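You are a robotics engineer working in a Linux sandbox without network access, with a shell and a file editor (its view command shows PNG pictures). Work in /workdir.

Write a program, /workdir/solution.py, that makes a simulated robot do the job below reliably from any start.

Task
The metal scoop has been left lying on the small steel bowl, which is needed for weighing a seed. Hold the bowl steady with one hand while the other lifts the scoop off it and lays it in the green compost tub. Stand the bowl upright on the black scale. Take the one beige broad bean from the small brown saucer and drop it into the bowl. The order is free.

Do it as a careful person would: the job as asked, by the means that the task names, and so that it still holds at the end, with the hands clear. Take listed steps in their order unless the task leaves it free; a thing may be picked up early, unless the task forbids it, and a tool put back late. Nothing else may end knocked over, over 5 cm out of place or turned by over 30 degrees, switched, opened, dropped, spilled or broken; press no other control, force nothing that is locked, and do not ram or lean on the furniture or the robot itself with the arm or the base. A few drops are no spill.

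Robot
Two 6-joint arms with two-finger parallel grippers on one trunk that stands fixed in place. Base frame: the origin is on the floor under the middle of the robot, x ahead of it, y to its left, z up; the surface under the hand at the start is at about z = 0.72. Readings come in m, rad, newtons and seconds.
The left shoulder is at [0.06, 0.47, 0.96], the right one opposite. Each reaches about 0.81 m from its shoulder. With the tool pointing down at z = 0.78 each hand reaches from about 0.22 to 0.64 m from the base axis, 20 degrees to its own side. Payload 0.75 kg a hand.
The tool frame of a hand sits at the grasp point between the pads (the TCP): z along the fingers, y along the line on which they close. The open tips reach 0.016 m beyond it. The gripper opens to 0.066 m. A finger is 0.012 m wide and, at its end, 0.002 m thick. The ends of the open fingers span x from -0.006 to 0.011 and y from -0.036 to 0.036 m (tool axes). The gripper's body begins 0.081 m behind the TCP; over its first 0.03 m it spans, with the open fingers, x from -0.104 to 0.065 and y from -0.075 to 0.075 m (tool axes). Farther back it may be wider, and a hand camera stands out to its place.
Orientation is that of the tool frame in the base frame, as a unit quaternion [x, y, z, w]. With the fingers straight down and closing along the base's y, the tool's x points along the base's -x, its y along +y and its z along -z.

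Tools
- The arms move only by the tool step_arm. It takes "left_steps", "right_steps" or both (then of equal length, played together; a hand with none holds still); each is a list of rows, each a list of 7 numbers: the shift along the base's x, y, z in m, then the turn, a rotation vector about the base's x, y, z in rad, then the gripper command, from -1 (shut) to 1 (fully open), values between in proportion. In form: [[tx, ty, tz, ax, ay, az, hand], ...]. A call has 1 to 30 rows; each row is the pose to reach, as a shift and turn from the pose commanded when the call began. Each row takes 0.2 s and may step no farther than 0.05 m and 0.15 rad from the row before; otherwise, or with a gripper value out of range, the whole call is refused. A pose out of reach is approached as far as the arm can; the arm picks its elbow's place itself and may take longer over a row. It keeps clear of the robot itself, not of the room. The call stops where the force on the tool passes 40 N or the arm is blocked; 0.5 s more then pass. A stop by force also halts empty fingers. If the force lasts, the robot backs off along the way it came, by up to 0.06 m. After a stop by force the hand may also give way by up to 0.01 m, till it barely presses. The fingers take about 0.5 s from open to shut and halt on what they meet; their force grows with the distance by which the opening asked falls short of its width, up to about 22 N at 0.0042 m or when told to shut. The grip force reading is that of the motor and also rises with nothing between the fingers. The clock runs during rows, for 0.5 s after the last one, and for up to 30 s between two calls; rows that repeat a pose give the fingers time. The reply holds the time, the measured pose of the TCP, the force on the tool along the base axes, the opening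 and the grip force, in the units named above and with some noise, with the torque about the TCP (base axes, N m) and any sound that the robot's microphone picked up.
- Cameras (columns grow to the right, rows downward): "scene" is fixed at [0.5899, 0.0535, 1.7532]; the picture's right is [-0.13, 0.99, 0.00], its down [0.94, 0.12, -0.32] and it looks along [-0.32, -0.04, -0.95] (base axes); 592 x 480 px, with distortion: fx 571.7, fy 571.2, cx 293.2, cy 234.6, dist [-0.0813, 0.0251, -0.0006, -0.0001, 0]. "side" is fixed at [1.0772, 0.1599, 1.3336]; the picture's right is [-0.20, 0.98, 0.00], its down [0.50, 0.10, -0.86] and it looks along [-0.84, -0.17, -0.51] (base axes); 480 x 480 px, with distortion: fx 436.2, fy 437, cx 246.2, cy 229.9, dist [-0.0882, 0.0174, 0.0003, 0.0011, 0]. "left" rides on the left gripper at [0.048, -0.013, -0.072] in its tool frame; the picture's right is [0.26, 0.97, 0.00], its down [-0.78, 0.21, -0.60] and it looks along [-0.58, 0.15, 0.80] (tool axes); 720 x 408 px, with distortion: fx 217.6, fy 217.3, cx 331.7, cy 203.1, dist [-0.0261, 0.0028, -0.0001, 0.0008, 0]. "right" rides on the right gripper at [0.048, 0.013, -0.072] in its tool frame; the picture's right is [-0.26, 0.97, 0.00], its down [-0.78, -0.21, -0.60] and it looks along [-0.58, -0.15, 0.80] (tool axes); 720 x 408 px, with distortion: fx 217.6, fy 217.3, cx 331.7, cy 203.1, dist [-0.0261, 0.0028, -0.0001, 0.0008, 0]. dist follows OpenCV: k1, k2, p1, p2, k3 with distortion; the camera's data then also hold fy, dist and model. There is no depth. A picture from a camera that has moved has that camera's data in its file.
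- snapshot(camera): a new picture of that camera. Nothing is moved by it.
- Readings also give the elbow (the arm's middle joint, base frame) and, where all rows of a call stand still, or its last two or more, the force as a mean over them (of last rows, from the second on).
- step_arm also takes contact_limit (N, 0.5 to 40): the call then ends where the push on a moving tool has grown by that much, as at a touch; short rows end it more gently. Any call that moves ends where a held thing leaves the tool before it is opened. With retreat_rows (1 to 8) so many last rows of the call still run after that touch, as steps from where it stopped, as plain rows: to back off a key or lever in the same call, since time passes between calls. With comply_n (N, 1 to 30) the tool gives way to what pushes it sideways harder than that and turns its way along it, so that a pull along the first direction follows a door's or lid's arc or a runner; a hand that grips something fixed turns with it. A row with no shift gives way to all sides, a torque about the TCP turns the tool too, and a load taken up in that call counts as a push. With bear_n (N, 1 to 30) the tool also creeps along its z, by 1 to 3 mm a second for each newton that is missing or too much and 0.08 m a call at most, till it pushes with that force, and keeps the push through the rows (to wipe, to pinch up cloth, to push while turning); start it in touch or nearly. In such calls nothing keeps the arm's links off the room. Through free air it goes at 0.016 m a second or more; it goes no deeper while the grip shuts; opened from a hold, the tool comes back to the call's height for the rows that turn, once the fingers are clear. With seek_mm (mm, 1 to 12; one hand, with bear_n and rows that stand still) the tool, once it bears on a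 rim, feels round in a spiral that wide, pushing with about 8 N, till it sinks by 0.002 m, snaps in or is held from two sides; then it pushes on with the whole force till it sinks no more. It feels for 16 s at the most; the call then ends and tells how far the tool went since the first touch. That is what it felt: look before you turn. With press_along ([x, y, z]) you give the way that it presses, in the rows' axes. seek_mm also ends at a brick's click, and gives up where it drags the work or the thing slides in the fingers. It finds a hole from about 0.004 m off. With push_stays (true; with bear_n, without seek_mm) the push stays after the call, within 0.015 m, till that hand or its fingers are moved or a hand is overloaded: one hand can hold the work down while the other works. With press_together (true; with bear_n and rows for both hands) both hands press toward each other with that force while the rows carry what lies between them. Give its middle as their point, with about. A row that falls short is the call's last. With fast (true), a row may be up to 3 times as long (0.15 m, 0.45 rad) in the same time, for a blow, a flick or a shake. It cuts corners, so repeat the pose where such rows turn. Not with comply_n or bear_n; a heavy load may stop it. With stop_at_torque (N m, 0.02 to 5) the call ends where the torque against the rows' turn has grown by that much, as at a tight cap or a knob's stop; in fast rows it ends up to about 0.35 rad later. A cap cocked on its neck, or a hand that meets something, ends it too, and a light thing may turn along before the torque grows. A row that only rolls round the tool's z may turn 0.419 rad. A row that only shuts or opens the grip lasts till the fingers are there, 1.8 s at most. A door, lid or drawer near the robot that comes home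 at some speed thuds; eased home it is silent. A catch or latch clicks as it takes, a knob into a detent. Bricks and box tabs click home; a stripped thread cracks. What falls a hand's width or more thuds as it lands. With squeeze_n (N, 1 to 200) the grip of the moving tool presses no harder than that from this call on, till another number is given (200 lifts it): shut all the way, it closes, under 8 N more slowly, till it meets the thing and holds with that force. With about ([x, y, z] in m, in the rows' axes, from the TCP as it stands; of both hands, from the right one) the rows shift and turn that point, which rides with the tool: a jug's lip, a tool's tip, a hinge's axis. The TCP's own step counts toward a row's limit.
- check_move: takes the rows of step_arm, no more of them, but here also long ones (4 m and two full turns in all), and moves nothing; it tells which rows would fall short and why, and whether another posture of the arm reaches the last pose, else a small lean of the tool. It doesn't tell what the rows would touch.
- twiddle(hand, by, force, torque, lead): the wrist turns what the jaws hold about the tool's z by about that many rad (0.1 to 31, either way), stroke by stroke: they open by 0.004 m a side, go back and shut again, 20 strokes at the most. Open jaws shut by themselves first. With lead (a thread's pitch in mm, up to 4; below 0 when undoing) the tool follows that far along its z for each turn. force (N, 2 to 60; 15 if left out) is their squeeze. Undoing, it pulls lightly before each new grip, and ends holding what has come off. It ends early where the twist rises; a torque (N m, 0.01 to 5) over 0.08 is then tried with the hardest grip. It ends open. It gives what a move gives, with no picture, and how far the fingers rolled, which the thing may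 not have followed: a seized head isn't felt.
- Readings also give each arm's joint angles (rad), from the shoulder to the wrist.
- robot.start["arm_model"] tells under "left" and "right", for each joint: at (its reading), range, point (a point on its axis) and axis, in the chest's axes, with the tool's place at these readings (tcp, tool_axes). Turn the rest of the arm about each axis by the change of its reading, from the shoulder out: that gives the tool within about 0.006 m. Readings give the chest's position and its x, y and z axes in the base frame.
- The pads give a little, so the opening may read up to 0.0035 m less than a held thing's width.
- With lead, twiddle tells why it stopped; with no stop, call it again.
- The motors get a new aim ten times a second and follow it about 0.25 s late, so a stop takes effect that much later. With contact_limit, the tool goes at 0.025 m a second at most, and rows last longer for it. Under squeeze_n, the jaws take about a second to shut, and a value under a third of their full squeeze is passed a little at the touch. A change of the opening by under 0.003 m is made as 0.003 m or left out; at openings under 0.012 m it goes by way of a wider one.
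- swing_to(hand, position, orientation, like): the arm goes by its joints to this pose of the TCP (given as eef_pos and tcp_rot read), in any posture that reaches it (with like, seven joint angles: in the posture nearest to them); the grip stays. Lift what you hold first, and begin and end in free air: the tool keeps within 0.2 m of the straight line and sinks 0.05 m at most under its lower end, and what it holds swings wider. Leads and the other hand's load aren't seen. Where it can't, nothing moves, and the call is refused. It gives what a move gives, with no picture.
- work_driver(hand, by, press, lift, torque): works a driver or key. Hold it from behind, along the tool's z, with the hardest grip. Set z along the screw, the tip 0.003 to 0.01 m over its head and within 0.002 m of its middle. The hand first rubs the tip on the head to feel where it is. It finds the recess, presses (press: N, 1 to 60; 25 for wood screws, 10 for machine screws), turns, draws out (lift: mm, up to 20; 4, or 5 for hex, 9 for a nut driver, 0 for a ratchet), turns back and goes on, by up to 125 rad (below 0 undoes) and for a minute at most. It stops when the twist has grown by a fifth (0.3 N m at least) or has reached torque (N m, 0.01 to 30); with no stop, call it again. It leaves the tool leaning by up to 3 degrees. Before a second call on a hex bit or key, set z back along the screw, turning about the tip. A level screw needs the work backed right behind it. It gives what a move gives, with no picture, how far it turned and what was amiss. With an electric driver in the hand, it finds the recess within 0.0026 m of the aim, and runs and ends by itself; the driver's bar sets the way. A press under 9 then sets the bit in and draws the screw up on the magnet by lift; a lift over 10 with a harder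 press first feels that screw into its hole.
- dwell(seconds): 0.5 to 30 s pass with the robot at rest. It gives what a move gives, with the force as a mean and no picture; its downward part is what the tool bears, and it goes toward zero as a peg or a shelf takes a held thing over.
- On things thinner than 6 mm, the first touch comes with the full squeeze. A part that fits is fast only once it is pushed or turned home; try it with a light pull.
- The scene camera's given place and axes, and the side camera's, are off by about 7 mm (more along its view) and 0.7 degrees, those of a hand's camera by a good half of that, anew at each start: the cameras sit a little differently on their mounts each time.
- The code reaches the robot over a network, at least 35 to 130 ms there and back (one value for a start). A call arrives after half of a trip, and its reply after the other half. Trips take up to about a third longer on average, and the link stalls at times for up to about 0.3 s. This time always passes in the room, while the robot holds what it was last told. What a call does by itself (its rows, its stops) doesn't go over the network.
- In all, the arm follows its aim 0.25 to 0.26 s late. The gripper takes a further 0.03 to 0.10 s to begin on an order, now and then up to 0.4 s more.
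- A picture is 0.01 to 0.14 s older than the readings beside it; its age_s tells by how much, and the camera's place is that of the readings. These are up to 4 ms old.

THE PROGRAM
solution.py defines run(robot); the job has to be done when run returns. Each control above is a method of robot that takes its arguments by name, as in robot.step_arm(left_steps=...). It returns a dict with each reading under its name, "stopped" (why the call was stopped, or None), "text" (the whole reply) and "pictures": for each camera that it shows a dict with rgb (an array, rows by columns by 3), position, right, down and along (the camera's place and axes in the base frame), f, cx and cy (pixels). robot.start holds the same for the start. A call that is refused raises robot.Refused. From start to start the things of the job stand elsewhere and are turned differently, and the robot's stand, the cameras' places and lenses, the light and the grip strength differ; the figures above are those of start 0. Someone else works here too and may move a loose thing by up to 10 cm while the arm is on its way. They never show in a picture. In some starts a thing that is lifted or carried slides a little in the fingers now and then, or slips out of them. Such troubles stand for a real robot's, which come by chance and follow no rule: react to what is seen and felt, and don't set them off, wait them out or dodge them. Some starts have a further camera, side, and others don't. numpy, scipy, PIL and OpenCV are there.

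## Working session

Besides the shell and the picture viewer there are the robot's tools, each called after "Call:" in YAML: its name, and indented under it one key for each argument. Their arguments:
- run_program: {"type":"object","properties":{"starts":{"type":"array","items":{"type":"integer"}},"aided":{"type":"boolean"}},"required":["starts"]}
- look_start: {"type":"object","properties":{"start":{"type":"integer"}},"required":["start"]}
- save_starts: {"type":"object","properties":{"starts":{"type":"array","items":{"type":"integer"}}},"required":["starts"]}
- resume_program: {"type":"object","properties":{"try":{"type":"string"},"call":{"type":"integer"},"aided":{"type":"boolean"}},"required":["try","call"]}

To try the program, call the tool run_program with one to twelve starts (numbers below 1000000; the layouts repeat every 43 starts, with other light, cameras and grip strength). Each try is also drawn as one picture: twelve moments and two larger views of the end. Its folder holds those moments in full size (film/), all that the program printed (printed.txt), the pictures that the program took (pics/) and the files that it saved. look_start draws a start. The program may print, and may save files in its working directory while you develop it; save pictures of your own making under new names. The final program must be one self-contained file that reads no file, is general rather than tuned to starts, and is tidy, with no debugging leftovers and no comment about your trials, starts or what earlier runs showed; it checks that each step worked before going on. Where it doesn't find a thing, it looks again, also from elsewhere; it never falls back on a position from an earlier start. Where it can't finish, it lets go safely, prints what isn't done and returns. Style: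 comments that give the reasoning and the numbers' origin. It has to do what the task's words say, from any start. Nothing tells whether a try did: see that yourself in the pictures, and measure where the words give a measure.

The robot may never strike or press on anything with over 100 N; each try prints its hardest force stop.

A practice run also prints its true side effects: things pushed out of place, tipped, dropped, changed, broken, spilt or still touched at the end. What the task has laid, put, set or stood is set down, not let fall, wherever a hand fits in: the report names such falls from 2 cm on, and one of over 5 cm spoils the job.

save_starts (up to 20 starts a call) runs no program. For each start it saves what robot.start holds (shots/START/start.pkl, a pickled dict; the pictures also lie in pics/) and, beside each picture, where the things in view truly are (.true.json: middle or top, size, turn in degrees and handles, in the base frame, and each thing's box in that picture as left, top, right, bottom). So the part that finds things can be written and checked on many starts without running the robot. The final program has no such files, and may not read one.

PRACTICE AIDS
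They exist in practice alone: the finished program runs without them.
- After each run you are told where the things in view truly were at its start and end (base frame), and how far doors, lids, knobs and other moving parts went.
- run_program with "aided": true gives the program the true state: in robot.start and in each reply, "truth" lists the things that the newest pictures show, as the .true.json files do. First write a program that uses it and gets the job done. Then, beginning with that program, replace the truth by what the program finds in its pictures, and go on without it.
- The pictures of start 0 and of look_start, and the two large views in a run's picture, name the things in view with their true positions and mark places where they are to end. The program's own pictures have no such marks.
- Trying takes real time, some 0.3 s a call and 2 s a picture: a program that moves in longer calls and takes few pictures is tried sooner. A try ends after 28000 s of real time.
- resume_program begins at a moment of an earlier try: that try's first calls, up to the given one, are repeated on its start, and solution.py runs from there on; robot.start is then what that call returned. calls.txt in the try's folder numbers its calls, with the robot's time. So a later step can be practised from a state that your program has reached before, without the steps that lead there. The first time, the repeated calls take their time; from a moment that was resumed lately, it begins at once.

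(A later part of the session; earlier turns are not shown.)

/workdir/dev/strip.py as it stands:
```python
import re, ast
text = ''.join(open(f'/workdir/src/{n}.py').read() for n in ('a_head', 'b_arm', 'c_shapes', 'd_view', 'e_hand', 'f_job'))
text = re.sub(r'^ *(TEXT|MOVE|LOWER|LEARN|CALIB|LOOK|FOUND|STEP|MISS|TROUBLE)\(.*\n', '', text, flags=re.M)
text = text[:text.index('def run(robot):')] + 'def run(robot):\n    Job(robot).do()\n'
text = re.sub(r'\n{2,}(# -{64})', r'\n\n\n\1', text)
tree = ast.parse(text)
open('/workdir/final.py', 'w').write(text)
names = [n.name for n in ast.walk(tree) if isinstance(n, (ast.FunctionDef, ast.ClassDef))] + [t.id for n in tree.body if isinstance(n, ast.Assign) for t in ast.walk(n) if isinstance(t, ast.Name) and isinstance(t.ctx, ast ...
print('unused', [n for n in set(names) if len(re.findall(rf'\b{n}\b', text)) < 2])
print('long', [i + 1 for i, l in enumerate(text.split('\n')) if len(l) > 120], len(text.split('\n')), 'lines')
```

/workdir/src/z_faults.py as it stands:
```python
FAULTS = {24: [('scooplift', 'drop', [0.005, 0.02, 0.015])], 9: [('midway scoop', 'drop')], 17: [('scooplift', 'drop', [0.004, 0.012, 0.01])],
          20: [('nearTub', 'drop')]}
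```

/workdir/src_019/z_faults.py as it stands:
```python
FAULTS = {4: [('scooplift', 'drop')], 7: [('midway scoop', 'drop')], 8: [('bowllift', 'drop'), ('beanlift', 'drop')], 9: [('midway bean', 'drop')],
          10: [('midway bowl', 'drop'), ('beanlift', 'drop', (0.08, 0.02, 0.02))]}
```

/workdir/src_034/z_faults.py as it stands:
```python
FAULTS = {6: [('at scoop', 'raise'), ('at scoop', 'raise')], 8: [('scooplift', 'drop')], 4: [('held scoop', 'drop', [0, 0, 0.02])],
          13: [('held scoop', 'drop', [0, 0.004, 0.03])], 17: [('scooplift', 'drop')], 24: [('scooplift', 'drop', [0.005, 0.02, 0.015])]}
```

View /workdir/runs/035_start20/film.png

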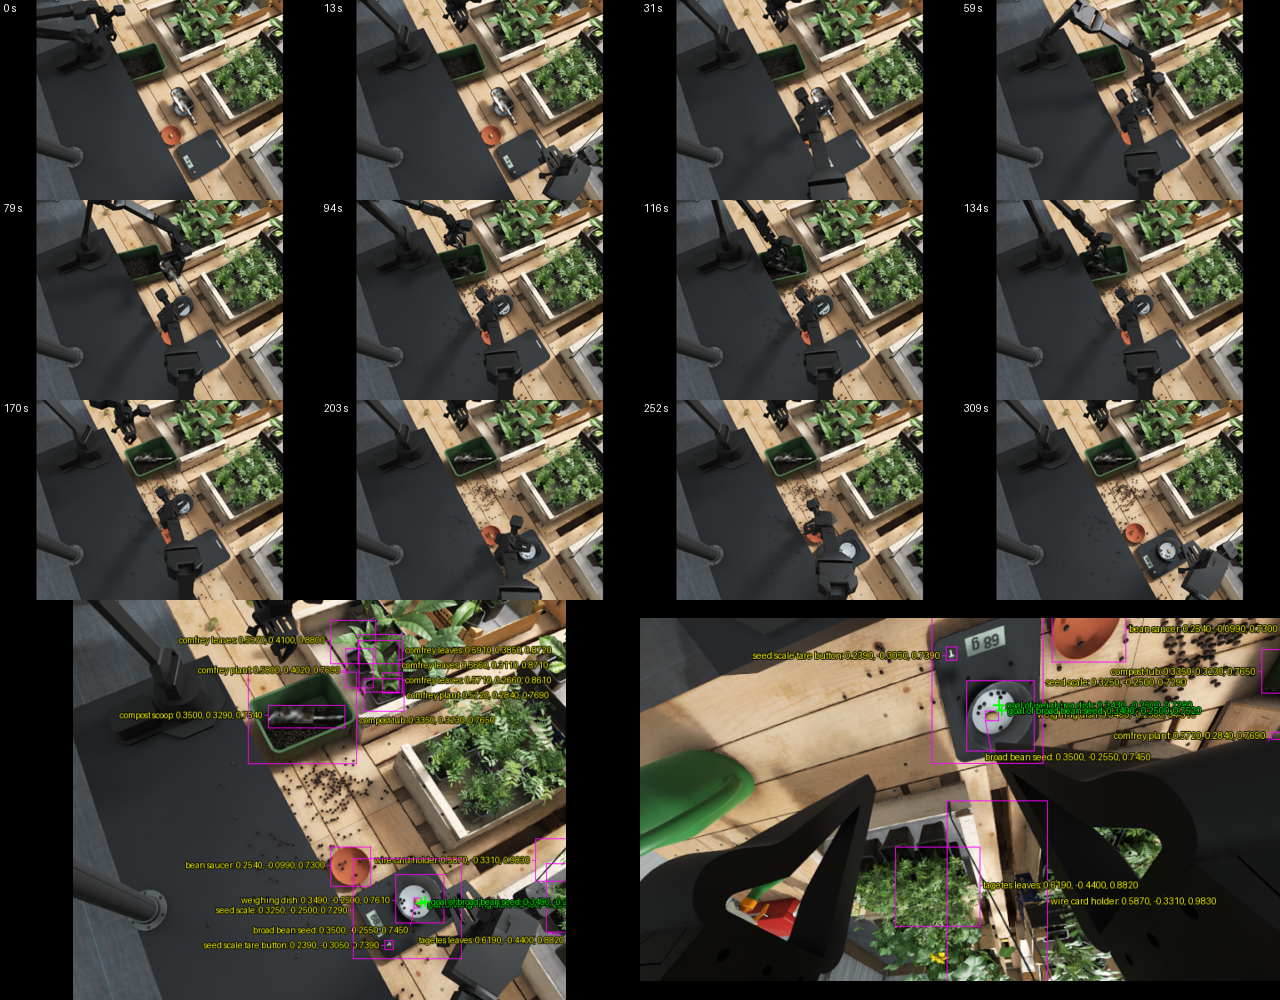

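```bash
cd /workdir && cp final.py solution.py; cut -c1-250 runs/035_start20/out.txt | sed -n 1,110p
```

```text
  l t=2 to [ 290.  350. 1050.] err [ 2.   0.5 -2. ] deg [0.3 0.2 0. ] way [ 1  1 -1  1  1  1] q [0.48, -0.32, 1.94, -0.0, 1.53, 0.48] Fz -6.4 gap 66.0
  r t=5 to [ 290. -350. 1050.] err [ 2.3  0.2 -3.3] deg [-0.5  0.3 -0.1] way [ 1  1 -1  1  1  1] q [0.48, -0.31, 1.94, -0.0, 1.52, 0.48] Fz -9.0 gap 66.0
 [0] look scene
     TUB [243.7 319.6 722.9] yaw 173 tip [0. 0.] q 0.60 s 0.62 off [-18.3   9.6   3.9] trueyaw -8.0
  l t=8 to [ 193.7  319.6 1020. ] err [-2.2  2.6 -2.4] deg [ 0.5  0.2 -0.1] way [ 1 -1  1  1 -1  1] q [0.85, -0.53, 2.2, -0.0, 1.47, 0.84] Fz 5.3 gap 66.0
 [1] look left shift [-1.2  3.3  4.4] cq 0.64
     TUB [269.9 323.6 716.9] yaw 173 tip [-0.2  0.4] q 0.70 s 0.55 off [ 7.9 13.6 -2.1] trueyaw -9.0
  l t=11 to [ 290.  350. 1050.] err [ 0.1 -0.9  0.2] deg [0.  0.  0.2] way [-1  1 -1  1  1 -1] q [0.48, -0.33, 1.94, 0.0, 1.53, 0.49] Fz -8.2 gap 66.0
 [2] look scene
     TUB [246.6 322.9 716.9] yaw 173 tip [0. 0.] q 0.60 s 0.62 off [-15.4  13.9  -2.1] trueyaw -9.0
 [3] look side
     TUB [269.6 304.  717. ] yaw 171 tip [-0. -0.] q 0.76 s 0.22 off [ 7.6 -5.  -2. ] trueyaw -9.0
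 [4] look scene
     SCALE [ 312.1 -239.3  706.6] yaw 1 tip [-0.  0.] q 0.80 s 0.66 off [-12.9  10.7 -13.4] trueyaw -90.0
  r t=16 to [ 262.1 -239.3 1020. ] err [-0.7 -0.1 -0.3] deg [-0.3  0.5  0. ] way [ 1  1 -1  1 -1  1] q [0.85, -0.16, 1.88, 0.0, 1.43, 0.85] Fz -5.0 gap 66.0
 [5] look right shift [-1.   2.2  0.2] cq 0.84
     SCALE [ 336.8 -248.7  716.8] yaw 1 tip [ 0.1 -0.4] q 0.76 s 1.00 off [11.8  1.3 -3.2] trueyaw -90.0
  r t=19 to [ 290. -350. 1050.] err [-1.6 -0.5  0.4] deg [-0.  -0.3  0.1] way [-1 -1  1 -1  1 -1] q [0.48, -0.34, 1.95, -0.0, 1.52, 0.48] Fz 4.0 gap 66.0
 [6] look scene
     STACK [335.5   7.7 717.7] yaw 91 tip [0. 0.] q 0.55 s 1.00 off [-19.5   8.7  -2.3] trueyaw -90.0
  r t=23 to [ 277.   -10.4 1020. ] err [ 1.7 -0.7 -4.7] deg [-0.7  0.2  0. ] way [ 1  1 -1  1  1  1] q [1.13, 0.57, 0.88, -0.0, 1.7, 1.13] Fz -11.8 gap 66.0
 [7] look right shift [-0.9  2.2  0.1] cq 0.80
     STACK [366.    6.2 720.1] yaw 90 tip [-0.1 -0.2] q 0.59 s 0.91 off [11.   7.2  0.1] trueyaw -90.0
 [8] to bowl right shift [-0.9  2.2  0.1] cq 0.80
     gap 66.0 | dish [355.  -1. 743.] y-90 t0 | scoop [355. -10. 778.] y-89 t9 | bean [ 230. -100.  727.] y-90 t0
  r t=31 to [273.5 -24.3 875.9] err [-0.4 -1.  -0.4] deg [ 0.2  0.5 -0.1] way [-1 -1  1 -1 -1 -1] q [1.2, 0.37, 1.77, -0.31, 0.64, -0.21] Fz -2.9 gap 19.0
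 [9] look right shift [-0.9  2.2  0. ] cq 0.77
     STACK [359.6  14.7 720.6] yaw 92 tip [-1.  -0.2] q 0.53 s 0.83 off [ 4.6 15.7  0.6] trueyaw -90.0
  r t=34 to [286.3   0.3 822.3] err [-0.1 -0.2  0.9] deg [ 0.2 -0.2  0. ] way [-1  1 -1 -1 -1  1] q [1.2, 0.55, 1.67, -0.36, 0.57, -0.19] Fz 4.9 gap 19.0
 [10] look right shift [-0.9  2.2 -0. ] cq 0.75
     STACK [356.6  15.2 718.7] yaw 92 tip [-1.1 -1.5] q 0.52 s 0.73 off [ 1.6 16.2 -1.3] trueyaw -90.0
  r t=38 to [292.9   9.5 790. ] err [-0.5  0.4 -0.3] deg [0.2 0.5 0.2] way [ 1  1 -1 -1 -1  1] q [1.19, 0.65, 1.62, -0.4, 0.52, -0.15] Fz 5.4 gap 19.0
 [11] look right shift [-1.   2.1 -0.1] cq 0.72
     STACK [356.5  15.  718.8] yaw 92 tip [-0.8 -1.6] q 0.50 s 0.66 off [ 1.5 16.  -1.2] trueyaw -90.0
   miss [ 1.3  0.4 26.4]
    feel 5:-0.3/5N 11:-0.4/5N 16:-0.6/6N 21:-0.8/6N 26:-0.5/6N
 [12] at bowl right shift [-1.   2.1 -0.1] cq 0.72
     gap 19.0 | dish [355.  -1. 743.] y-90 t0 | scoop [357.  -9. 778.] y-89 t9 | bean [ 230. -100.  727.] y-90 t0
 [13] held bowl right shift [-1.   2.1 -0.1] cq 0.72
     gap 1.8 | dish [354.   0. 744.] y-90 t2 | scoop [355.  -9. 779.] y-89 t9 | bean [ 230. -100.  727.] y-90 t0 | thought [359.   12.9 719.8] y92 pitch -0
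  l t=53 to [396.7  97.3 897.8] err [ 0.8  1.2 -4.8] deg [0.1 0.6 0.1] way [ 1  1 -1  1  1 -1] q [0.61, 0.41, 1.75, 0.89, 0.8, -1.46] Fz 1.1 gap 26.0
 [14] look left shift [ 0.8  0.9 -1.3] cq 0.62
     STACK [359.1   3.4 718.5] yaw 89 tip [ 1.5 -0.1] q 0.51 s 0.81 off [ 5.1  3.4 -0.5] trueyaw -90.0
   miss [  8.  -65.4]
  l t=56 to [402.2  45.8 856.7] err [ 0.5  0.7 -2. ] deg [-0.2 -0.1  0.2] way [ 1  1 -1 -1  1  1] q [0.69, 0.61, 1.53, 0.85, 0.83, -1.4] Fz 2.6 gap 26.0
 [15] look left shift [ 0.8  0.8 -1.7] cq 0.62
     STACK [359.3   0.2 715.7] yaw 89 tip [1.5 0.1] q 0.49 s 0.65 off [ 5.3  0.2 -3.3] trueyaw -90.0
  l t=59 to [398.5  22.1 828.4] err [-1.5 -0.5  0.8] deg [0.3 0.6 0.1] way [ 1  1 -1  1 -1  1] q [0.73, 0.7, 1.47, 0.86, 0.8, -1.37] Fz 5.6 gap 26.0
 [16] look left shift [ 0.7  0.8 -1.5] cq 0.62
     STACK [359.2   3.9 716.1] yaw 90 tip [ 0.8 -0.2] q 0.50 s 0.51 off [ 5.2  3.9 -2.9] trueyaw -90.0
   miss [ 4.5  0.9 39.1]
    feel 5:0.1/4N 10:-0.0/4N 15:0.4/5N 20:-0.2/6N 24:-0.2/4N 29:-0.3/6N 34:-0.0/5N 39:-0.9/6N
 [17] at scoop left shift [ 0.7  0.8 -1.5] cq 0.62
     gap 26.0 | dish [354.   0. 744.] y-90 t2 | scoop [355. -10. 779.] y-89 t9 | bean [ 230. -100.  727.] y-90 t0
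 [18] held scoop left shift [ 0.7  0.8 -1.5] cq 0.62
     gap 2.8 | dish [355.  -1. 743.] y-90 t0 | scoop [357. -11. 778.] y-90 t14 | bean [ 230. -100.  727.] y-90 t0 | thought [368.6  -9.3 769.4] y94 pitch 8
  l t=74 to [394.4   2.  838.2] err [-1.4  1.  -6.3] deg [ 0.5  0.2 -0.6] way [-1 -1  1 -1  1  1] q [0.76, 0.71, 1.43, 0.87, 0.78, -1.34] Fz -9.9 gap 2.2
 [19] scooplift left shift [ 0.7  0.8 -1.5] cq 0.62
     gap 2.2 | dish [355.   0. 744.] y-90 t2 | scoop [356.  -5. 810.] y-91 t18 | bean [ 230. -100.  727.] y-90 t0 | thought [367.   -2.7 803.2] y94 pitch 8
  l t=76 to [404.4  47.  873.2] err [ 0.6 -0.1  0.7] deg [-0.1 -0.5 -0.2] way [-1 -1  1 -1  1 -1] q [0.68, 0.57, 1.54, 0.86, 0.84, -1.38] Fz -8.5 gap 2.2
 [20] scooplift left shift [ 0.7  0.8 -1.5] cq 0.62
     gap 2.2 | dish [355.   0. 744.] y-90 t2 | scoop [369.  38. 853.] y-90 t19 | bean [ 230. -100.  727.] y-90 t0 | thought [379.4  40.7 844.9] y94 pitch 8
  l t=78 to [394.4 137.  888.2] err [ 0.4 -1.2  2. ] deg [-0.3  0.2  0.3] way [-1 -1  1  1  1 -1] q [0.52, 0.38, 1.81, 0.9, 0.89, -1.56] Fz -8.0 gap 2.2
 [21] scooplift left shift [ 0.7  0.8 -1.5] cq 0.62
     gap 2.2 | dish [355.   0. 744.] y-90 t2 | scoop [358. 127. 870.] y-90 t18 | bean [ 230. -100.  727.] y-90 t0 | thought [368.9 129.3 861.5] y95 pitch 7
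 [22] look scene
     TUB [249.4 318.3 716.9] yaw 172 tip [-0.  0.] q 0.55 s 0.46 off [-14.6  12.3  -2.1] trueyaw -10.0
   miss [133.4   3.7]
  l t=81 to [394.8 135.8 902.2] err [ 0.3  1.5 -0.5] deg [ 0.4 -0.2 -0.4] way [-1 -1 -1 -1  1  1] q [0.52, 0.36, 1.8, 0.87, 0.92, -1.52] Fz -10.4 gap 2.2
  l t=83 to [351.9 232.4 901.7] err [ 0.3 -0.4 -0.2] deg [-0.3 -0.1 -0. ] way [-1 -1  1 -1  1 -1] q [0.34, 0.15, 2.13, 0.9, 0.96, -1.76] Fz -7.9 gap 2.2
 [23] midway scoop left shift [ 0.7  0.8 -1.5] cq 0.62
     gap 2.2 | dish [355.   0. 744.] y-90 t2 | scoop [317. 224. 882.] y-90 t18 | bean [ 230. -100.  727.] y-90 t0 | thought [326.4 225.7 872.7] y94 pitch 8
  l t=87 to [299.9 335.6 904.6] err [ 0.6 -0.5  1. ] deg [-0.2 -0.5 -0. ] way [ 1 -1  1 -1 -1  1] q [0.3, -0.35, 2.58, 0.57, 0.57, -0.93] Fz -3.3 gap 2.2
FAULT ('nearTub', 'drop')
   TEXT stopped in row 6 (right hand): the force on the tool passed its limit at 78 N (the readings are from after the stop); the commanded pose is now the measured one ['heard: thud', 'stops so far: 1, the hardest at 78 N', 'stopped in row 6 (right 
TROUBLE the left arm was stopped: stopped in row 6 (right hand): the force on the tool passed its limit at 78 N (the readings are from after the stop); the commanded pose is now the measured one
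 [24] look scene
     dish [357.   6. 746.] y-90 t2 | scoop [269. 277. 797.] y-90 t30 | scale [ 325. -250.  729.] y-90 t0 | tub [269. 302. 774.] y-13 t5 | saucer [ 230. -100.  730.] y-90 t0 | bean [ 230. -100.  727.] y-90 t0
   TEXT None ['stops so far: 1, the hardest at 78 N']
   TEXT None ['stops so far: 1, the hardest at 78 N']
 [25] look scene
     TUB [255.3 319.5 717. ] yaw 169 tip [-0.  0.] q 0.43 s 0.38 off [-13.7  18.5  -1. ] trueyaw -13.0
 [26] look side
     TUB [282.5 292.3 717. ] yaw 166 tip [ 0. -0.] q 0.67 s 0.27 off [12.5 -8.7 -1. ] trueyaw -13.0
   miss [133.4   3.7]
   TEXT None ['stops so far: 1, the hardest at 78 N']
  l t=94 to [299.9 335.6 904.6] err [ 1.2 -0.4  2.5] deg [ 0.  -0.2  0.6] way [ 1  1 -1 -1  1  1] q [0.3, -0.35, 2.57, 0.55, 0.58, -0.89] Fz 1.7 gap 32.2
 [27] nearTub left shift [ 0.7  0.8 -1.5] cq 0.62
     gap 32.2 | dish [356.   6. 747.] y-90 t2 | scoop [263. 289. 793.] y-82 t32 | bean [ 231. -102.  727.] y-91 t0 | thought [283.8 318.8 876. ] y138 pitch 19
 [28] look scene
     TUB [256.5 318.9 716.9] yaw 169 tip [-0.  0.] q 0.44 s 0.39 off [-13.5  18.9  -1.1] trueyaw -14.0
 [29] look side
     TUB [283.8 291.1 716.9] yaw 166 tip [ 0. -0.] q 0.66 s 0.27 off [12.8 -8.9 -1.1] trueyaw -14.0
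   TEXT None ['stops so far: 1, the hardest at 78 N']
  l t=98 to [299.9 335.6 886.6] err [-0.1  1.2 -0.9] deg [-0.2 -0.1  0.5] way [-1  1  1  1 -1 -1] q [0.29, -0.29, 2.61, 0.66, 0.5, -1.03] Fz 4.8 gap 32.2
   TEXT None ['stops so far: 1, the hardest at 78 N']
  l t=101 to [299.9 335.6 818.6] err [0.6 0.  0.3] deg [ 0.1  0.1 -0.2] way [ 1  1  1  1 -1 -1] q [0.29, -0.01, 2.68, 1.36, 0.31, -1.79] Fz 2.9 gap 32.2
 [30] intub0 left shift [ 0.7  0.8 -1.5] cq 0.62
     gap 32.2 | dish [356.   6. 746.] y-90 t2 | scoop [262. 297. 769.] y-57 t30 | bean [ 231. -102.  727.] y-91 t0 | thought [282.9 319.5 787.8] y137 pitch 19
   TEXT None ['stops so far: 1, the hardest at 78 N']
    feel 2:0.2/8N
   TEXT None ['stops so far: 1, the hardest at 78 N']
    feel 4:-0.1/6N
   TEXT None ['stops so far: 1, the hardest at 78 N']
    feel 6:0.6/3N
   TEXT None ['stops so far: 1, the hardest at 78 N']
    feel 8:0.4/6N
   TEXT None ['stops so far: 1, the hardest at 78 N']
    feel 10:0.6/5N
   TEXT None ['stops so far: 1, the hardest at 78 N']
```

```bash
cd /workdir && echo 'FAULTS = {}' > src/z_faults.py && python dev/strip.py && cp final.py solution.py && cp final.py final_036.py && cp -r src src_036 && md5sum solution.py && python -m pyflakes solution.py 2>&1 | head; grep -n -E 'FOUND|STEP|MISS|LOOK\(|truth|open\(' solution.py
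```

```text
unused ['__matmul__']
long [] 1628 lines
c69aa301dafb3f5312bf90e81eb0fddc  solution.py
python3.13: No module named pyflakes
```

Call:
run_program:
  starts: [9038,9039,9040,9041,9042,9043,9044,9045]

```text
start 9038: the program ran to its end; ended at 244 s after 147 calls; force stops 0; side effects: none; picture: runs/036_start9038/film.png
truly, at the start (base frame, m): weighing dish middle [0.405, -0.05, 0.743], turned -90.0 degrees; compost scoop middle [0.405, -0.06, 0.778], turned -89.0 degrees; compost tub middle [0.338, 0.245, 0.765], turned -27.0 degrees; seed scale pan top [0.393, -0.3, 0.738], turned -90.0 degrees; broad bean seed middle [0.28, -0.15, 0.727], turned -90.0 degrees; wire card holder middle [0.637, -0.38, 0.983], turned -90.0 degrees; tagetes leaves middle [0.669, -0.489, 0.882], turned to 0.1 degrees (shut 0.0, open 75.0); seed scale middle [0.375, -0.3, 0.729], turned -90.0 degrees; tansy leaves middle [0.665, -0.191, 0.844], turned to 0.1 degrees (shut 0.0, open 75.0); seed scale tare button middle [0.289, -0.355, 0.739], slid to -0.0 (shut 0.0, open 0.002); comfrey leaves middle [0.621, 0.216, 0.861], turned to 0.0 degrees (shut 0.0, open 75.0); tagetes leaves middle [0.664, -0.586, 0.88], turned to -0.0 degrees (shut 0.0, open 75.0); tansy leaves middle [0.666, -0.139, 0.831], turned to 0.0 degrees (shut 0.0, open 75.0); price card middle [0.758, -0.295, 1.188], turned -90.0 degrees; tagetes leaves middle [0.764, -0.46, 0.887], turned to -0.0 degrees (shut 0.0, open 75.0); comfrey leaves middle [0.616, 0.261, 0.871], turned to 0.2 degrees (shut 0.0, open 75.0)
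truly, at the end (base frame, m): weighing dish middle [0.402, -0.3, 0.761], turned -136.0 degrees; compost scoop middle [0.343, 0.248, 0.762], turned -58.0 degrees; compost tub middle [0.338, 0.245, 0.765], turned -27.0 degrees; seed scale pan top [0.393, -0.3, 0.738], turned -90.0 degrees; broad bean seed middle [0.398, -0.297, 0.745], turned -114.0 degrees; seed scale tare button middle [0.289, -0.355, 0.739], slid to -0.0 (shut 0.0, open 0.002); seed scale middle [0.375, -0.3, 0.729], turned -90.0 degrees; comfrey leaves middle [0.607, 0.36, 0.88], turned to 0.6 degrees (shut 0.0, open 75.0); wire card holder middle [0.637, -0.38, 0.983], turned -90.0 degrees; bean saucer middle [0.276, -0.151, 0.73], turned -90.0 degrees; comfrey leaves middle [0.616, 0.261, 0.871], turned to 0.2 degrees (shut 0.0, open 75.0); comfrey leaves middle [0.641, 0.335, 0.872], turned to -0.3 degrees (shut 0.0, open 75.0); comfrey leaves middle [0.621, 0.216, 0.861], turned to 0.0 degrees (shut 0.0, open 75.0); tagetes leaves middle [0.669, -0.489, 0.882], turned to 0.1 degrees (shut 0.0, open 75.0); comfrey plant middle [0.63, 0.352, 0.769], turned -87.0 degrees
truly, parts that move: tagetes leaves turns from 0 (shut) to 75 (open) degrees: 0.1 at the start, 0.1 to 0.1 on the way, 0.1 at the end; tansy leaves turns from 0 (shut) to 75 (open) degrees: 0.1 at the start, 0 to 0.1 on the way, 0 at the end; seed scale tare button slides from 0 (shut) to 2 (open) mm: -0 at the start, -0 to -0 on the way, -0 at the end; comfrey leaves turns from 0 (shut) to 75 (open) degrees: 0 at the start, 0 to 0.2 on the way, 0 at the end; tagetes leaves turns from 0 (shut) to 75 (open) degrees: -0 at the start, -0 to -0 on the way, -0 at the end; tagetes leaves turns from 0 (shut) to 75 (open) degrees: -0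 at the start, -0 to -0 on the way, -0 at the end; comfrey leaves turns from 0 (shut) to 75 (open) degrees: 0.6 at the start, 0 to 0.6 on the way, 0.6 at the end; comfrey leaves turns from 0 (shut) to 75 (open) degrees: 0.6 at the start, -0.3 to 0.6 on the way, -0.3 at the end
Done.

start 9039: the program ran to its end; ended at 332 s after 187 calls; force stops 0; side effects: none; picture: runs/036_start9039/film.png
truly, at the start (base frame, m): weighing dish middle [0.405, -0.05, 0.743], turned -90.0 degrees; compost scoop middle [0.405, -0.059, 0.778], turned -89.0 degrees; compost tub middle [0.358, 0.253, 0.765], turned -74.0 degrees; seed scale pan top [0.393, -0.3, 0.738], turned -90.0 degrees; broad bean seed middle [0.28, -0.15, 0.727], turned -90.0 degrees; seed scale middle [0.375, -0.3, 0.729], turned -90.0 degrees; wire card holder middle [0.637, -0.38, 0.983], turned -90.0 degrees; bean saucer middle [0.28, -0.15, 0.73], turned -90.0 degrees; seed scale tare button middle [0.289, -0.355, 0.739], slid to -0.0 (shut 0.0, open 0.002); tansy leaves middle [0.624, -0.07, 0.842], turned to 0.3 degrees (shut 0.0, open 75.0); tansy leaves middle [0.665, -0.191, 0.844], turned to 0.1 degrees (shut 0.0, open 75.0); tansy leaves middle [0.666, -0.139, 0.831], turned to 0.0 degrees (shut 0.0, open 75.0); tansy leaves middle [0.64, -0.018, 0.844], turned to -0.0 degrees (shut 0.0, open 75.0); tansy plant middle [0.668, -0.169, 0.766], turned -86.0 degrees; comfrey leaves middle [0.621, 0.216, 0.861], turned to 0.0 degrees (shut 0.0, open 75.0); price card middle [0.758, -0.295, 1.188], turned -90.0 degrees
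truly, at the end (base frame, m): weighing dish middle [0.396, -0.297, 0.761], turned -138.0 degrees; compost scoop middle [0.368, 0.263, 0.762], turned -101.0 degrees; compost tub middle [0.358, 0.253, 0.765], turned -74.0 degrees; seed scale pan top [0.393, -0.3, 0.738], turned -90.0 degrees; broad bean seed middle [0.378, -0.301, 0.745], turned -82.0 degrees; seed scale tare button middle [0.289, -0.355, 0.739], slid to -0.0 (shut 0.0, open 0.002); seed scale middle [0.375, -0.3, 0.729], turned -90.0 degrees; comfrey leaves middle [0.607, 0.36, 0.88], turned to 0.6 degrees (shut 0.0, open 75.0); wire card holder middle [0.637, -0.38, 0.983], turned -90.0 degrees; bean saucer middle [0.284, -0.149, 0.73], turned -90.0 degrees; comfrey leaves middle [0.616, 0.261, 0.871], turned to 0.2 degrees (shut 0.0, open 75.0); comfrey leaves middle [0.641, 0.335, 0.872], turned to -0.3 degrees (shut 0.0, open 75.0); comfrey leaves middle [0.621, 0.216, 0.861], turned to 0.0 degrees (shut 0.0, open 75.0); tagetes leaves middle [0.669, -0.489, 0.882], turned to 0.1 degrees (shut 0.0, open 75.0); comfrey plant middle [0.63, 0.352, 0.769], turned -87.0 degrees
truly, parts that move: seed scale tare button slides from 0 (shut) to 2 (open) mm: -0 at the start, -0 to -0 on the way, -0 at the end; tansy leaves turns from 0 (shut) to 75 (open) degrees: 0.3 at the start, -0 to 0.3 on the way, 0.3 at the end; tansy leaves turns from 0 (shut) to 75 (open) degrees: 0.1 at the start, 0 to 0.1 on the way, 0 at the end; comfrey leaves turns from 0 (shut) to 75 (open) degrees: 0 at the start, 0 to 0.6 on the way, 0.6 at the end; comfrey leaves turns from 0 (shut) to 75 (open) degrees: 0.6 at the start, -0.3 to 0.6 on the way, -0.3 at the end; comfrey leaves turns from 0 (shut) to 75 (open) degrees: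 0.2 at the start, 0 to 0.2 on the way, 0 at the end; tagetes leaves turns from 0 (shut) to 75 (open) degrees: 0.1 at the start, 0.1 to 0.1 on the way, 0.1 at the end; tansy leaves turns from 0 (shut) to 75 (open) degrees: 0.3 at the start, 0.3 to 0.3 on the way, 0.3 at the end
move_bean: the right arm was stopped: stopped in row 7 (right hand): the held thing left the tool; the commanded pose is now the measured one
Done.

start 9040: the program ran to its end; ended at 255 s after 156 calls; force stops 0; side effects: none; picture: runs/036_start9040/film.png
truly, at the start (base frame, m): weighing dish middle [0.455, -0.05, 0.743], turned -90.0 degrees; compost scoop middle [0.455, -0.06, 0.778], turned -89.0 degrees; compost tub middle [0.336, 0.315, 0.765], turned -96.0 degrees; seed scale pan top [0.443, -0.3, 0.738], turned -90.0 degrees; broad bean seed middle [0.33, -0.15, 0.727], turned -90.0 degrees; bean saucer middle [0.33, -0.15, 0.73], turned -90.0 degrees; seed scale middle [0.425, -0.3, 0.729], turned -90.0 degrees; seed scale tare button middle [0.339, -0.355, 0.739], slid to -0.0 (shut 0.0, open 0.002); tansy leaves middle [0.674, -0.07, 0.842], turned to 0.3 degrees (shut 0.0, open 75.0); wire card holder middle [0.687, -0.38, 0.983], turned -90.0 degrees; tansy leaves middle [0.715, -0.191, 0.844], turned to 0.1 degrees (shut 0.0, open 75.0); tansy leaves middle [0.716, -0.139, 0.831], turned to 0.0 degrees (shut 0.0, open 75.0); tansy leaves middle [0.69, -0.018, 0.844], turned to -0.0 degrees (shut 0.0, open 75.0); tansy plant middle [0.718, -0.169, 0.766], turned -86.0 degrees; tansy plant middle [0.688, -0.043, 0.766], turned -93.0 degrees
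truly, at the end (base frame, m): weighing dish middle [0.449, -0.301, 0.761], turned -138.0 degrees; compost scoop middle [0.338, 0.322, 0.763], turned -129.0 degrees; compost tub middle [0.336, 0.315, 0.765], turned -96.0 degrees; seed scale pan top [0.443, -0.3, 0.738], turned -90.0 degrees; broad bean seed middle [0.448, -0.302, 0.745], turned -100.0 degrees; seed scale tare button middle [0.339, -0.355, 0.739], slid to -0.0 (shut 0.0, open 0.002); seed scale middle [0.425, -0.3, 0.729], turned -90.0 degrees; bean saucer middle [0.334, -0.149, 0.73], turned -90.0 degrees; comfrey leaves middle [0.657, 0.36, 0.88], turned to 0.6 degrees (shut 0.0, open 75.0); wire card holder middle [0.687, -0.38, 0.983], turned -90.0 degrees; comfrey leaves middle [0.666, 0.261, 0.871], turned to 0.2 degrees (shut 0.0, open 75.0); comfrey leaves middle [0.691, 0.335, 0.872], turned to -0.3 degrees (shut 0.0, open 75.0); comfrey leaves middle [0.671, 0.216, 0.861], turned to 0.0 degrees (shut 0.0, open 75.0)
truly, parts that move: seed scale tare button slides from 0 (shut) to 2 (open) mm: -0 at the start, -0 to -0 on the way, -0 at the end; tansy leaves turns from 0 (shut) to 75 (open) degrees: 0.3 at the start, -0 to 0.3 on the way, -0 at the end; tansy leaves turns from 0 (shut) to 75 (open) degrees: 0.1 at the start, 0 to 0.1 on the way, 0 at the end; comfrey leaves turns from 0 (shut) to 75 (open) degrees: 0.6 at the start, -0.3 to 0.6 on the way, -0.3 at the end; comfrey leaves turns from 0 (shut) to 75 (open) degrees: 0.2 at the start, 0 to 0.2 on the way, 0 at the end; tagetes leaves turns from 0 (shut) to 75 (open) degrees: 0.1 at the start, 0.1 to 0.1 on the way, 0.1 at the end; comfrey leaves turns from 0 (shut) to 75 (open) degrees: 0.6 at the start, 0 to 0.6 on the way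, 0.6 at the end; tansy leaves turns from 0 (shut) to 75 (open) degrees: 0.3 at the start, 0.3 to 0.3 on the way, 0.3 at the end
Done.

start 9041: the program ran to its end; ended at 243 s after 148 calls; force stops 0; side effects: none; picture: runs/036_start9041/film.png
truly, at the start (base frame, m): weighing dish middle [0.405, 0.0, 0.743], turned -90.0 degrees; compost scoop middle [0.405, -0.009, 0.778], turned -89.0 degrees; compost tub middle [0.327, 0.401, 0.765], turned 101.0 degrees; seed scale pan top [0.393, -0.25, 0.738], turned -90.0 degrees; broad bean seed middle [0.28, -0.1, 0.727], turned -90.0 degrees; seed scale middle [0.375, -0.25, 0.729], turned -90.0 degrees; comfrey leaves middle [0.621, 0.266, 0.861], turned to 0.0 degrees (shut 0.0, open 75.0); comfrey leaves middle [0.616, 0.311, 0.871], turned to 0.2 degrees (shut 0.0, open 75.0); seed scale tare button middle [0.289, -0.305, 0.739], slid to -0.0 (shut 0.0, open 0.002); bean saucer middle [0.28, -0.1, 0.73], turned -90.0 degrees; tansy leaves middle [0.64, 0.033, 0.844], turned to -0.0 degrees (shut 0.0, open 75.0); wire card holder middle [0.637, -0.33, 0.983], turned -90.0 degrees; tansy leaves middle [0.625, -0.02, 0.842], turned to 0.3 degrees (shut 0.0, open 75.0); tansy leaves middle [0.665, -0.141, 0.844], turned to 0.1 degrees (shut 0.0, open 75.0); comfrey plant middle [0.622, 0.284, 0.769], turned -93.0 degrees; comfrey leaves middle [0.607, 0.41, 0.88], turned to 0.6 degrees (shut 0.0, open 75.0)
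truly, at the end (base frame, m): weighing dish middle [0.398, -0.248, 0.761], turned -136.0 degrees; compost scoop middle [0.315, 0.409, 0.761], turned -117.0 degrees; compost tub middle [0.327, 0.401, 0.765], turned 101.0 degrees; seed scale pan top [0.393, -0.25, 0.738], turned -90.0 degrees; broad bean seed middle [0.398, -0.249, 0.745], turned -94.0 degrees; seed scale tare button middle [0.289, -0.305, 0.739], slid to -0.0 (shut 0.0, open 0.002); seed scale middle [0.375, -0.25, 0.729], turned -90.0 degrees; wire card holder middle [0.637, -0.33, 0.983], turned -90.0 degrees; comfrey leaves middle [0.607, 0.41, 0.88], turned to 0.6 degrees (shut 0.0, open 75.0); comfrey leaves middle [0.616, 0.311, 0.871], turned to 0.2 degrees (shut 0.0, open 75.0); comfrey leaves middle [0.621, 0.266, 0.861], turned to 0.0 degrees (shut 0.0, open 75.0); comfrey leaves middle [0.641, 0.386, 0.872], turned to -0.3 degrees (shut 0.0, open 75.0); bean saucer middle [0.277, -0.099, 0.73], turned -90.0 degrees; tagetes leaves middle [0.669, -0.439, 0.882], turned to 0.1 degrees (shut 0.0, open 75.0); comfrey plant middle [0.622, 0.284, 0.769], turned -93.0 degrees; comfrey plant middle [0.63, 0.402, 0.769], turned -87.0 degrees
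truly, parts that move: comfrey leaves turns from 0 (shut) to 75 (open) degrees: 0 at the start, 0 to 0.2 on the way, 0 at the end; seed scale tare button slides from 0 (shut) to 2 (open) mm: -0 at the start, -0 to -0 on the way, -0 at the end; tansy leaves turns from 0 (shut) to 75 (open) degrees: -0 at the start, -0 to 0.3 on the way, 0.3 at the end; tansy leaves turns from 0 (shut) to 75 (open) degrees: 0.1 at the start, 0 to 0.1 on the way, 0 at the end; comfrey leaves turns from 0 (shut) to 75 (open) degrees: 0.6 at the start, -0.3 to 0.6 on the way, -0.3 at the end; tagetes leaves turns from 0 (shut) to 75 (open) degrees: 0.1 at the start, 0.1 to 0.1 on the way, 0.1 at the end; tansy leaves turns from 0 (shut) to 75 (open) degrees: 0.3 at the start, 0.3 to 0.3 on the way, 0.3 at the end; comfrey leaves turns from 0 (shut) to 75 (open) degrees: 0 at the start, 0 to 0.6 on the way, 0.6 at the end
Done.

start 9042: the program ran to its end; ended at 276 s after 166 calls; force stops 0; side effects: none; picture: runs/036_start9042/film.png
truly, at the start (base frame, m): weighing dish middle [0.355, 0.0, 0.743], turned -90.0 degrees; compost scoop middle [0.355, -0.01, 0.778], turned -89.0 degrees; compost tub middle [0.313, 0.313, 0.765], turned 85.0 degrees; seed scale pan top [0.343, -0.25, 0.738], turned -90.0 degrees; broad bean seed middle [0.23, -0.1, 0.727], turned -90.0 degrees; wire card holder middle [0.587, -0.33, 0.983], turned -90.0 degrees; seed scale middle [0.325, -0.25, 0.729], turned -90.0 degrees; tansy leaves middle [0.615, -0.141, 0.844], turned to 0.1 degrees (shut 0.0, open 75.0); seed scale tare button middle [0.239, -0.305, 0.739], slid to -0.0 (shut 0.0, open 0.002); tansy leaves middle [0.575, -0.02, 0.842], turned to 0.3 degrees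 (shut 0.0, open 75.0); tansy leaves middle [0.616, -0.088, 0.831], turned to 0.0 degrees (shut 0.0, open 75.0); bean saucer middle [0.23, -0.1, 0.73], turned -90.0 degrees; price card middle [0.708, -0.245, 1.188], turned -90.0 degrees; tagetes leaves middle [0.619, -0.439, 0.882], turned to 0.1 degrees (shut 0.0, open 75.0); tansy leaves middle [0.59, 0.032, 0.844], turned to -0.0 degrees (shut 0.0, open 75.0); tansy plant middle [0.618, -0.119, 0.766], turned -86.0 degrees
truly, at the end (base frame, m): weighing dish middle [0.349, -0.251, 0.761], turned -141.0 degrees; compost scoop middle [0.307, 0.316, 0.761], turned -130.0 degrees; compost tub middle [0.313, 0.313, 0.765], turned 85.0 degrees; seed scale pan top [0.343, -0.25, 0.738], turned -90.0 degrees; broad bean seed middle [0.346, -0.252, 0.745], turned -88.0 degrees; wire card holder middle [0.587, -0.33, 0.983], turned -90.0 degrees; seed scale tare button middle [0.239, -0.305, 0.739], slid to -0.0 (shut 0.0, open 0.002); comfrey leaves middle [0.557, 0.41, 0.88], turned to 0.6 degrees (shut 0.0, open 75.0); comfrey leaves middle [0.566, 0.311, 0.871], turned to 0.2 degrees (shut 0.0, open 75.0); seed scale middle [0.325, -0.25, 0.729], turned -90.0 degrees; comfrey leaves middle [0.591, 0.385, 0.872], turned to -0.3 degrees (shut 0.0, open 75.0); comfrey leaves middle [0.571, 0.266, 0.861], turned to 0.0 degrees (shut 0.0, open 75.0); tagetes leaves middle [0.619, -0.439, 0.882], turned to 0.1 degrees (shut 0.0, open 75.0); comfrey plant middle [0.572, 0.284, 0.769], turned -93.0 degrees; comfrey plant middle [0.58, 0.402, 0.769], turned -87.0 degrees; tagetes leaves middle [0.614, -0.536, 0.88], turned to -0.0 degrees (shut 0.0, open 75.0)
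truly, parts that move: tansy leaves turns from 0 (shut) to 75 (open) degrees: 0.1 at the start, 0 to 0.1 on the way, 0 at the end; seed scale tare button slides from 0 (shut) to 2 (open) mm: -0 at the start, -0 to -0 on the way, -0 at the end; tansy leaves turns from 0 (shut) to 75 (open) degrees: 0.3 at the start, -0 to 0.3 on the way, 0.3 at the end; tagetes leaves turns from 0 (shut) to 75 (open) degrees: 0.1 at the start, 0.1 to 0.1 on the way, 0.1 at the end; comfrey leaves turns from 0 (shut) to 75 (open) degrees: 0.6 at the start, -0.3 to 0.6 on the way, -0.3 at the end; comfrey leaves turns from 0 (shut) to 75 (open) degrees: 0.2 at the start, 0 to 0.2 on the way, 0 at the end; tagetes leaves turns from 0 (shut) to 75 (open) degrees: 0.1 at the start, 0.1 to 0.1 on the way, 0.1 at the end; tagetes leaves turns from 0 (shut) to 75 (open) degrees: -0 at the start, -0 to -0 on the way, -0 at the end
Done.

start 9043: the program ran to its end; ended at 268 s after 151 calls; force stops 0; side effects: none; picture: runs/036_start9043/film.png
truly, at the start (base frame, m): weighing dish middle [0.455, -0.05, 0.743], turned -90.0 degrees; compost scoop middle [0.455, -0.059, 0.778], turned -89.0 degrees; compost tub middle [0.359, 0.289, 0.765], turned 178.0 degrees; seed scale pan top [0.443, -0.3, 0.738], turned -90.0 degrees; broad bean seed middle [0.33, -0.15, 0.727], turned -90.0 degrees; bean saucer middle [0.33, -0.15, 0.73], turned -90.0 degrees; seed scale middle [0.425, -0.3, 0.729], turned -90.0 degrees; seed scale tare button middle [0.339, -0.355, 0.739], slid to -0.0 (shut 0.0, open 0.002); tansy leaves middle [0.674, -0.07, 0.842], turned to 0.3 degrees (shut 0.0, open 75.0); tansy leaves middle [0.69, -0.018, 0.844], turned to -0.0 degrees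 (shut 0.0, open 75.0); tansy leaves middle [0.715, -0.191, 0.844], turned to 0.1 degrees (shut 0.0, open 75.0); tansy leaves middle [0.716, -0.139, 0.831], turned to 0.0 degrees (shut 0.0, open 75.0); wire card holder middle [0.687, -0.38, 0.983], turned -90.0 degrees
truly, at the end (base frame, m): weighing dish middle [0.45, -0.299, 0.761], turned -136.0 degrees; compost scoop middle [0.366, 0.281, 0.762], turned -151.0 degrees; compost tub middle [0.359, 0.289, 0.765], turned 178.0 degrees; seed scale pan top [0.443, -0.3, 0.738], turned -90.0 degrees; broad bean seed middle [0.453, -0.302, 0.745], turned -74.0 degrees; seed scale tare button middle [0.339, -0.355, 0.739], slid to -0.0 (shut 0.0, open 0.002); seed scale middle [0.425, -0.3, 0.729], turned -90.0 degrees; bean saucer middle [0.335, -0.15, 0.73], turned -90.0 degrees; comfrey leaves middle [0.657, 0.36, 0.88], turned to 0.6 degrees (shut 0.0, open 75.0); wire card holder middle [0.687, -0.38, 0.983], turned -90.0 degrees; comfrey leaves middle [0.666, 0.261, 0.871], turned to 0.2 degrees (shut 0.0, open 75.0); comfrey leaves middle [0.691, 0.335, 0.872], turned to -0.3 degrees (shut 0.0, open 75.0); comfrey leaves middle [0.671, 0.216, 0.861], turned to 0.0 degrees (shut 0.0, open 75.0)
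truly, parts that move: seed scale tare button slides from 0 (shut) to 2 (open) mm: -0 at the start, -0 to -0 on the way, -0 at the end; tansy leaves turns from 0 (shut) to 75 (open) degrees: 0.3 at the start, -0 to 0.3 on the way, -0 at the end; tansy leaves turns from 0 (shut) to 75 (open) degrees: 0.1 at the start, 0 to 0.1 on the way, 0 at the end; comfrey leaves turns from 0 (shut) to 75 (open) degrees: 0.6 at the start, -0.3 to 0.6 on the way, -0.3 at the end; comfrey leaves turns from 0 (shut) to 75 (open) degrees: 0.2 at the start, 0 to 0.2 on the way, 0 at the end; tagetes leaves turns from 0 (shut) to 75 (open) degrees: 0.1 at the start, 0.1 to 0.1 on the way, 0.1 at the end; comfrey leaves turns from 0 (shut) to 75 (open) degrees: 0.6 at the start, 0 to 0.6 on the way, 0.6 at the end; tansy leaves turns from 0 (shut) to 75 (open) degrees: 0.3 at the start, 0.3 to 0.3 on the way, 0.3 at the end
Done.

start 9044: the program ran to its end; ended at 264 s after 152 calls; force stops 0; side effects: none; picture: runs/036_start9044/film.png
truly, at the start (base frame, m): weighing dish middle [0.405, -0.05, 0.743], turned -90.0 degrees; compost scoop middle [0.405, -0.059, 0.778], turned -89.0 degrees; compost tub middle [0.3, 0.224, 0.765], turned -91.0 degrees; seed scale pan top [0.393, -0.3, 0.738], turned -90.0 degrees; broad bean seed middle [0.28, -0.15, 0.727], turned -90.0 degrees; seed scale middle [0.375, -0.3, 0.729], turned -90.0 degrees; seed scale tare button middle [0.289, -0.355, 0.739], slid to -0.0 (shut 0.0, open 0.002); wire card holder middle [0.637, -0.38, 0.983], turned -90.0 degrees; tansy leaves middle [0.665, -0.191, 0.844], turned to 0.1 degrees (shut 0.0, open 75.0); bean saucer middle [0.28, -0.15, 0.73], turned -90.0 degrees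; tagetes leaves middle [0.669, -0.489, 0.882], turned to 0.1 degrees (shut 0.0, open 75.0); comfrey leaves middle [0.621, 0.216, 0.861], turned to 0.0 degrees (shut 0.0, open 75.0); tansy leaves middle [0.666, -0.138, 0.831], turned to 0.0 degrees (shut 0.0, open 75.0); tansy leaves middle [0.64, -0.017, 0.844], turned to -0.0 degrees (shut 0.0, open 75.0); tansy leaves middle [0.625, -0.07, 0.842], turned to 0.3 degrees (shut 0.0, open 75.0); comfrey leaves middle [0.616, 0.261, 0.871], turned to 0.2 degrees (shut 0.0, open 75.0)
truly, at the end (base frame, m): weighing dish middle [0.397, -0.297, 0.761], turned -131.0 degrees; compost scoop middle [0.307, 0.23, 0.763], turned -121.0 degrees; compost tub middle [0.3, 0.224, 0.765], turned -91.0 degrees; seed scale pan top [0.393, -0.3, 0.738], turned -90.0 degrees; broad bean seed middle [0.396, -0.297, 0.745], turned -87.0 degrees; seed scale tare button middle [0.289, -0.355, 0.739], slid to -0.0 (shut 0.0, open 0.002); seed scale middle [0.375, -0.3, 0.729], turned -90.0 degrees; wire card holder middle [0.637, -0.38, 0.983], turned -90.0 degrees; comfrey leaves middle [0.607, 0.36, 0.88], turned to 0.6 degrees (shut 0.0, open 75.0); bean saucer middle [0.276, -0.15, 0.73], turned -90.0 degrees; comfrey leaves middle [0.616, 0.261, 0.871], turned to 0.2 degrees (shut 0.0, open 75.0); comfrey leaves middle [0.641, 0.336, 0.872], turned to -0.3 degrees (shut 0.0, open 75.0); comfrey leaves middle [0.621, 0.216, 0.861], turned to 0.0 degrees (shut 0.0, open 75.0); tagetes leaves middle [0.669, -0.489, 0.882], turned to 0.1 degrees (shut 0.0, open 75.0); comfrey plant middle [0.63, 0.352, 0.769], turned -87.0 degrees; tansy leaves middle [0.665, -0.191, 0.844], turned to 0.1 degrees (shut 0.0, open 75.0)
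truly, parts that move: seed scale tare button slides from 0 (shut) to 2 (open) mm: -0 at the start, -0 to -0 on the way, -0 at the end; tansy leaves turns from 0 (shut) to 75 (open) degrees: 0.1 at the start, 0 to 0.1 on the way, 0 at the end; tagetes leaves turns from 0 (shut) to 75 (open) degrees: 0.1 at the start, 0.1 to 0.1 on the way, 0.1 at the end; comfrey leaves turns from 0 (shut) to 75 (open) degrees: 0 at the start, 0 to 0.2 on the way, 0 at the end; tansy leaves turns from 0 (shut) to 75 (open) degrees: -0 at the start, -0 to 0.3 on the way, 0.3 at the end; comfrey leaves turns from 0 (shut) to 75 (open) degrees: 0.6 at the start, -0.3 to 0.6 on the way, -0.3 at the end; tansy leaves turns from 0 (shut) to 75 (open) degrees: 0.3 at the start, 0.3 to 0.3 on the way, 0.3 at the end; comfrey leaves turns from 0 (shut) to 75 (open) degrees: 0 at the start, 0 to 0.6 on the way, 0.6 at the end
Done.

start 9045: the program ran to its end; ended at 250 s after 147 calls; force stops 0; side effects: none; picture: runs/036_start9045/film.png
truly, at the start (base frame, m): weighing dish middle [0.455, 0.05, 0.743], turned -90.0 degrees; compost scoop middle [0.455, 0.041, 0.778], turned -89.0 degrees; compost tub middle [0.372, 0.404, 0.765], turned -151.0 degrees; seed scale pan top [0.443, -0.2, 0.738], turned -90.0 degrees; broad bean seed middle [0.33, -0.05, 0.727], turned -90.0 degrees; bean saucer middle [0.33, -0.05, 0.73], turned -90.0 degrees; seed scale middle [0.425, -0.2, 0.729], turned -90.0 degrees; seed scale tare button middle [0.339, -0.255, 0.739], slid to -0.0 (shut 0.0, open 0.002); wire card holder middle [0.687, -0.28, 0.983], turned -90.0 degrees; tansy leaves middle [0.675, 0.03, 0.842], turned to 0.3 degrees (shut 0.0, open 75.0); tansy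 leaves middle [0.715, -0.091, 0.844], turned to 0.1 degrees (shut 0.0, open 75.0); comfrey leaves middle [0.671, 0.316, 0.861], turned to 0.0 degrees (shut 0.0, open 75.0); tansy leaves middle [0.716, -0.039, 0.831], turned to 0.0 degrees (shut 0.0, open 75.0); tansy leaves middle [0.69, 0.082, 0.844], turned to -0.0 degrees (shut 0.0, open 75.0); comfrey leaves middle [0.666, 0.361, 0.871], turned to 0.2 degrees (shut 0.0, open 75.0)
truly, at the end (base frame, m): weighing dish middle [0.449, -0.196, 0.761], turned -139.0 degrees; compost scoop middle [0.376, 0.406, 0.761], turned -126.0 degrees; compost tub middle [0.372, 0.404, 0.765], turned -151.0 degrees; seed scale pan top [0.443, -0.2, 0.738], turned -90.0 degrees; broad bean seed middle [0.445, -0.204, 0.745], turned -74.0 degrees; seed scale tare button middle [0.339, -0.255, 0.739], slid to -0.0 (shut 0.0, open 0.002); seed scale middle [0.425, -0.2, 0.729], turned -90.0 degrees; comfrey leaves middle [0.666, 0.361, 0.871], turned to 0.2 degrees (shut 0.0, open 75.0); comfrey leaves middle [0.657, 0.46, 0.88], turned to 0.6 degrees (shut 0.0, open 75.0); wire card holder middle [0.687, -0.28, 0.983], turned -90.0 degrees; comfrey leaves middle [0.671, 0.316, 0.861], turned to 0.0 degrees (shut 0.0, open 75.0); bean saucer middle [0.333, -0.05, 0.73], turned -90.0 degrees; comfrey leaves middle [0.691, 0.435, 0.872], turned to -0.3 degrees (shut 0.0, open 75.0)
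truly, parts that move: seed scale tare button slides from 0 (shut) to 2 (open) mm: -0 at the start, -0 to -0 on the way, -0 at the end; tansy leaves turns from 0 (shut) to 75 (open) degrees: 0.3 at the start, -0 to 0.3 on the way, -0 at the end; tansy leaves turns from 0 (shut) to 75 (open) degrees: 0.1 at the start, 0 to 0.1 on the way, 0 at the end; comfrey leaves turns from 0 (shut) to 75 (open) degrees: 0 at the start, 0 to 0.2 on the way, 0 at the end; comfrey leaves turns from 0 (shut) to 75 (open) degrees: 0.6 at the start, -0.3 to 0.6 on the way, -0.3 at the end; tagetes leaves turns from 0 (shut) to 75 (open) degrees: 0.1 at the start, 0.1 to 0.1 on the way, 0.1 at the end; comfrey leaves turns from 0 (shut) to 75 (open) degrees: 0 at the start, 0 to 0.2 on the way, 0.2 at the end; tansy leaves turns from 0 (shut) to 75 (open) degrees: 0.3 at the start, 0.3 to 0.3 on the way, 0.3 at the end
Done.
```

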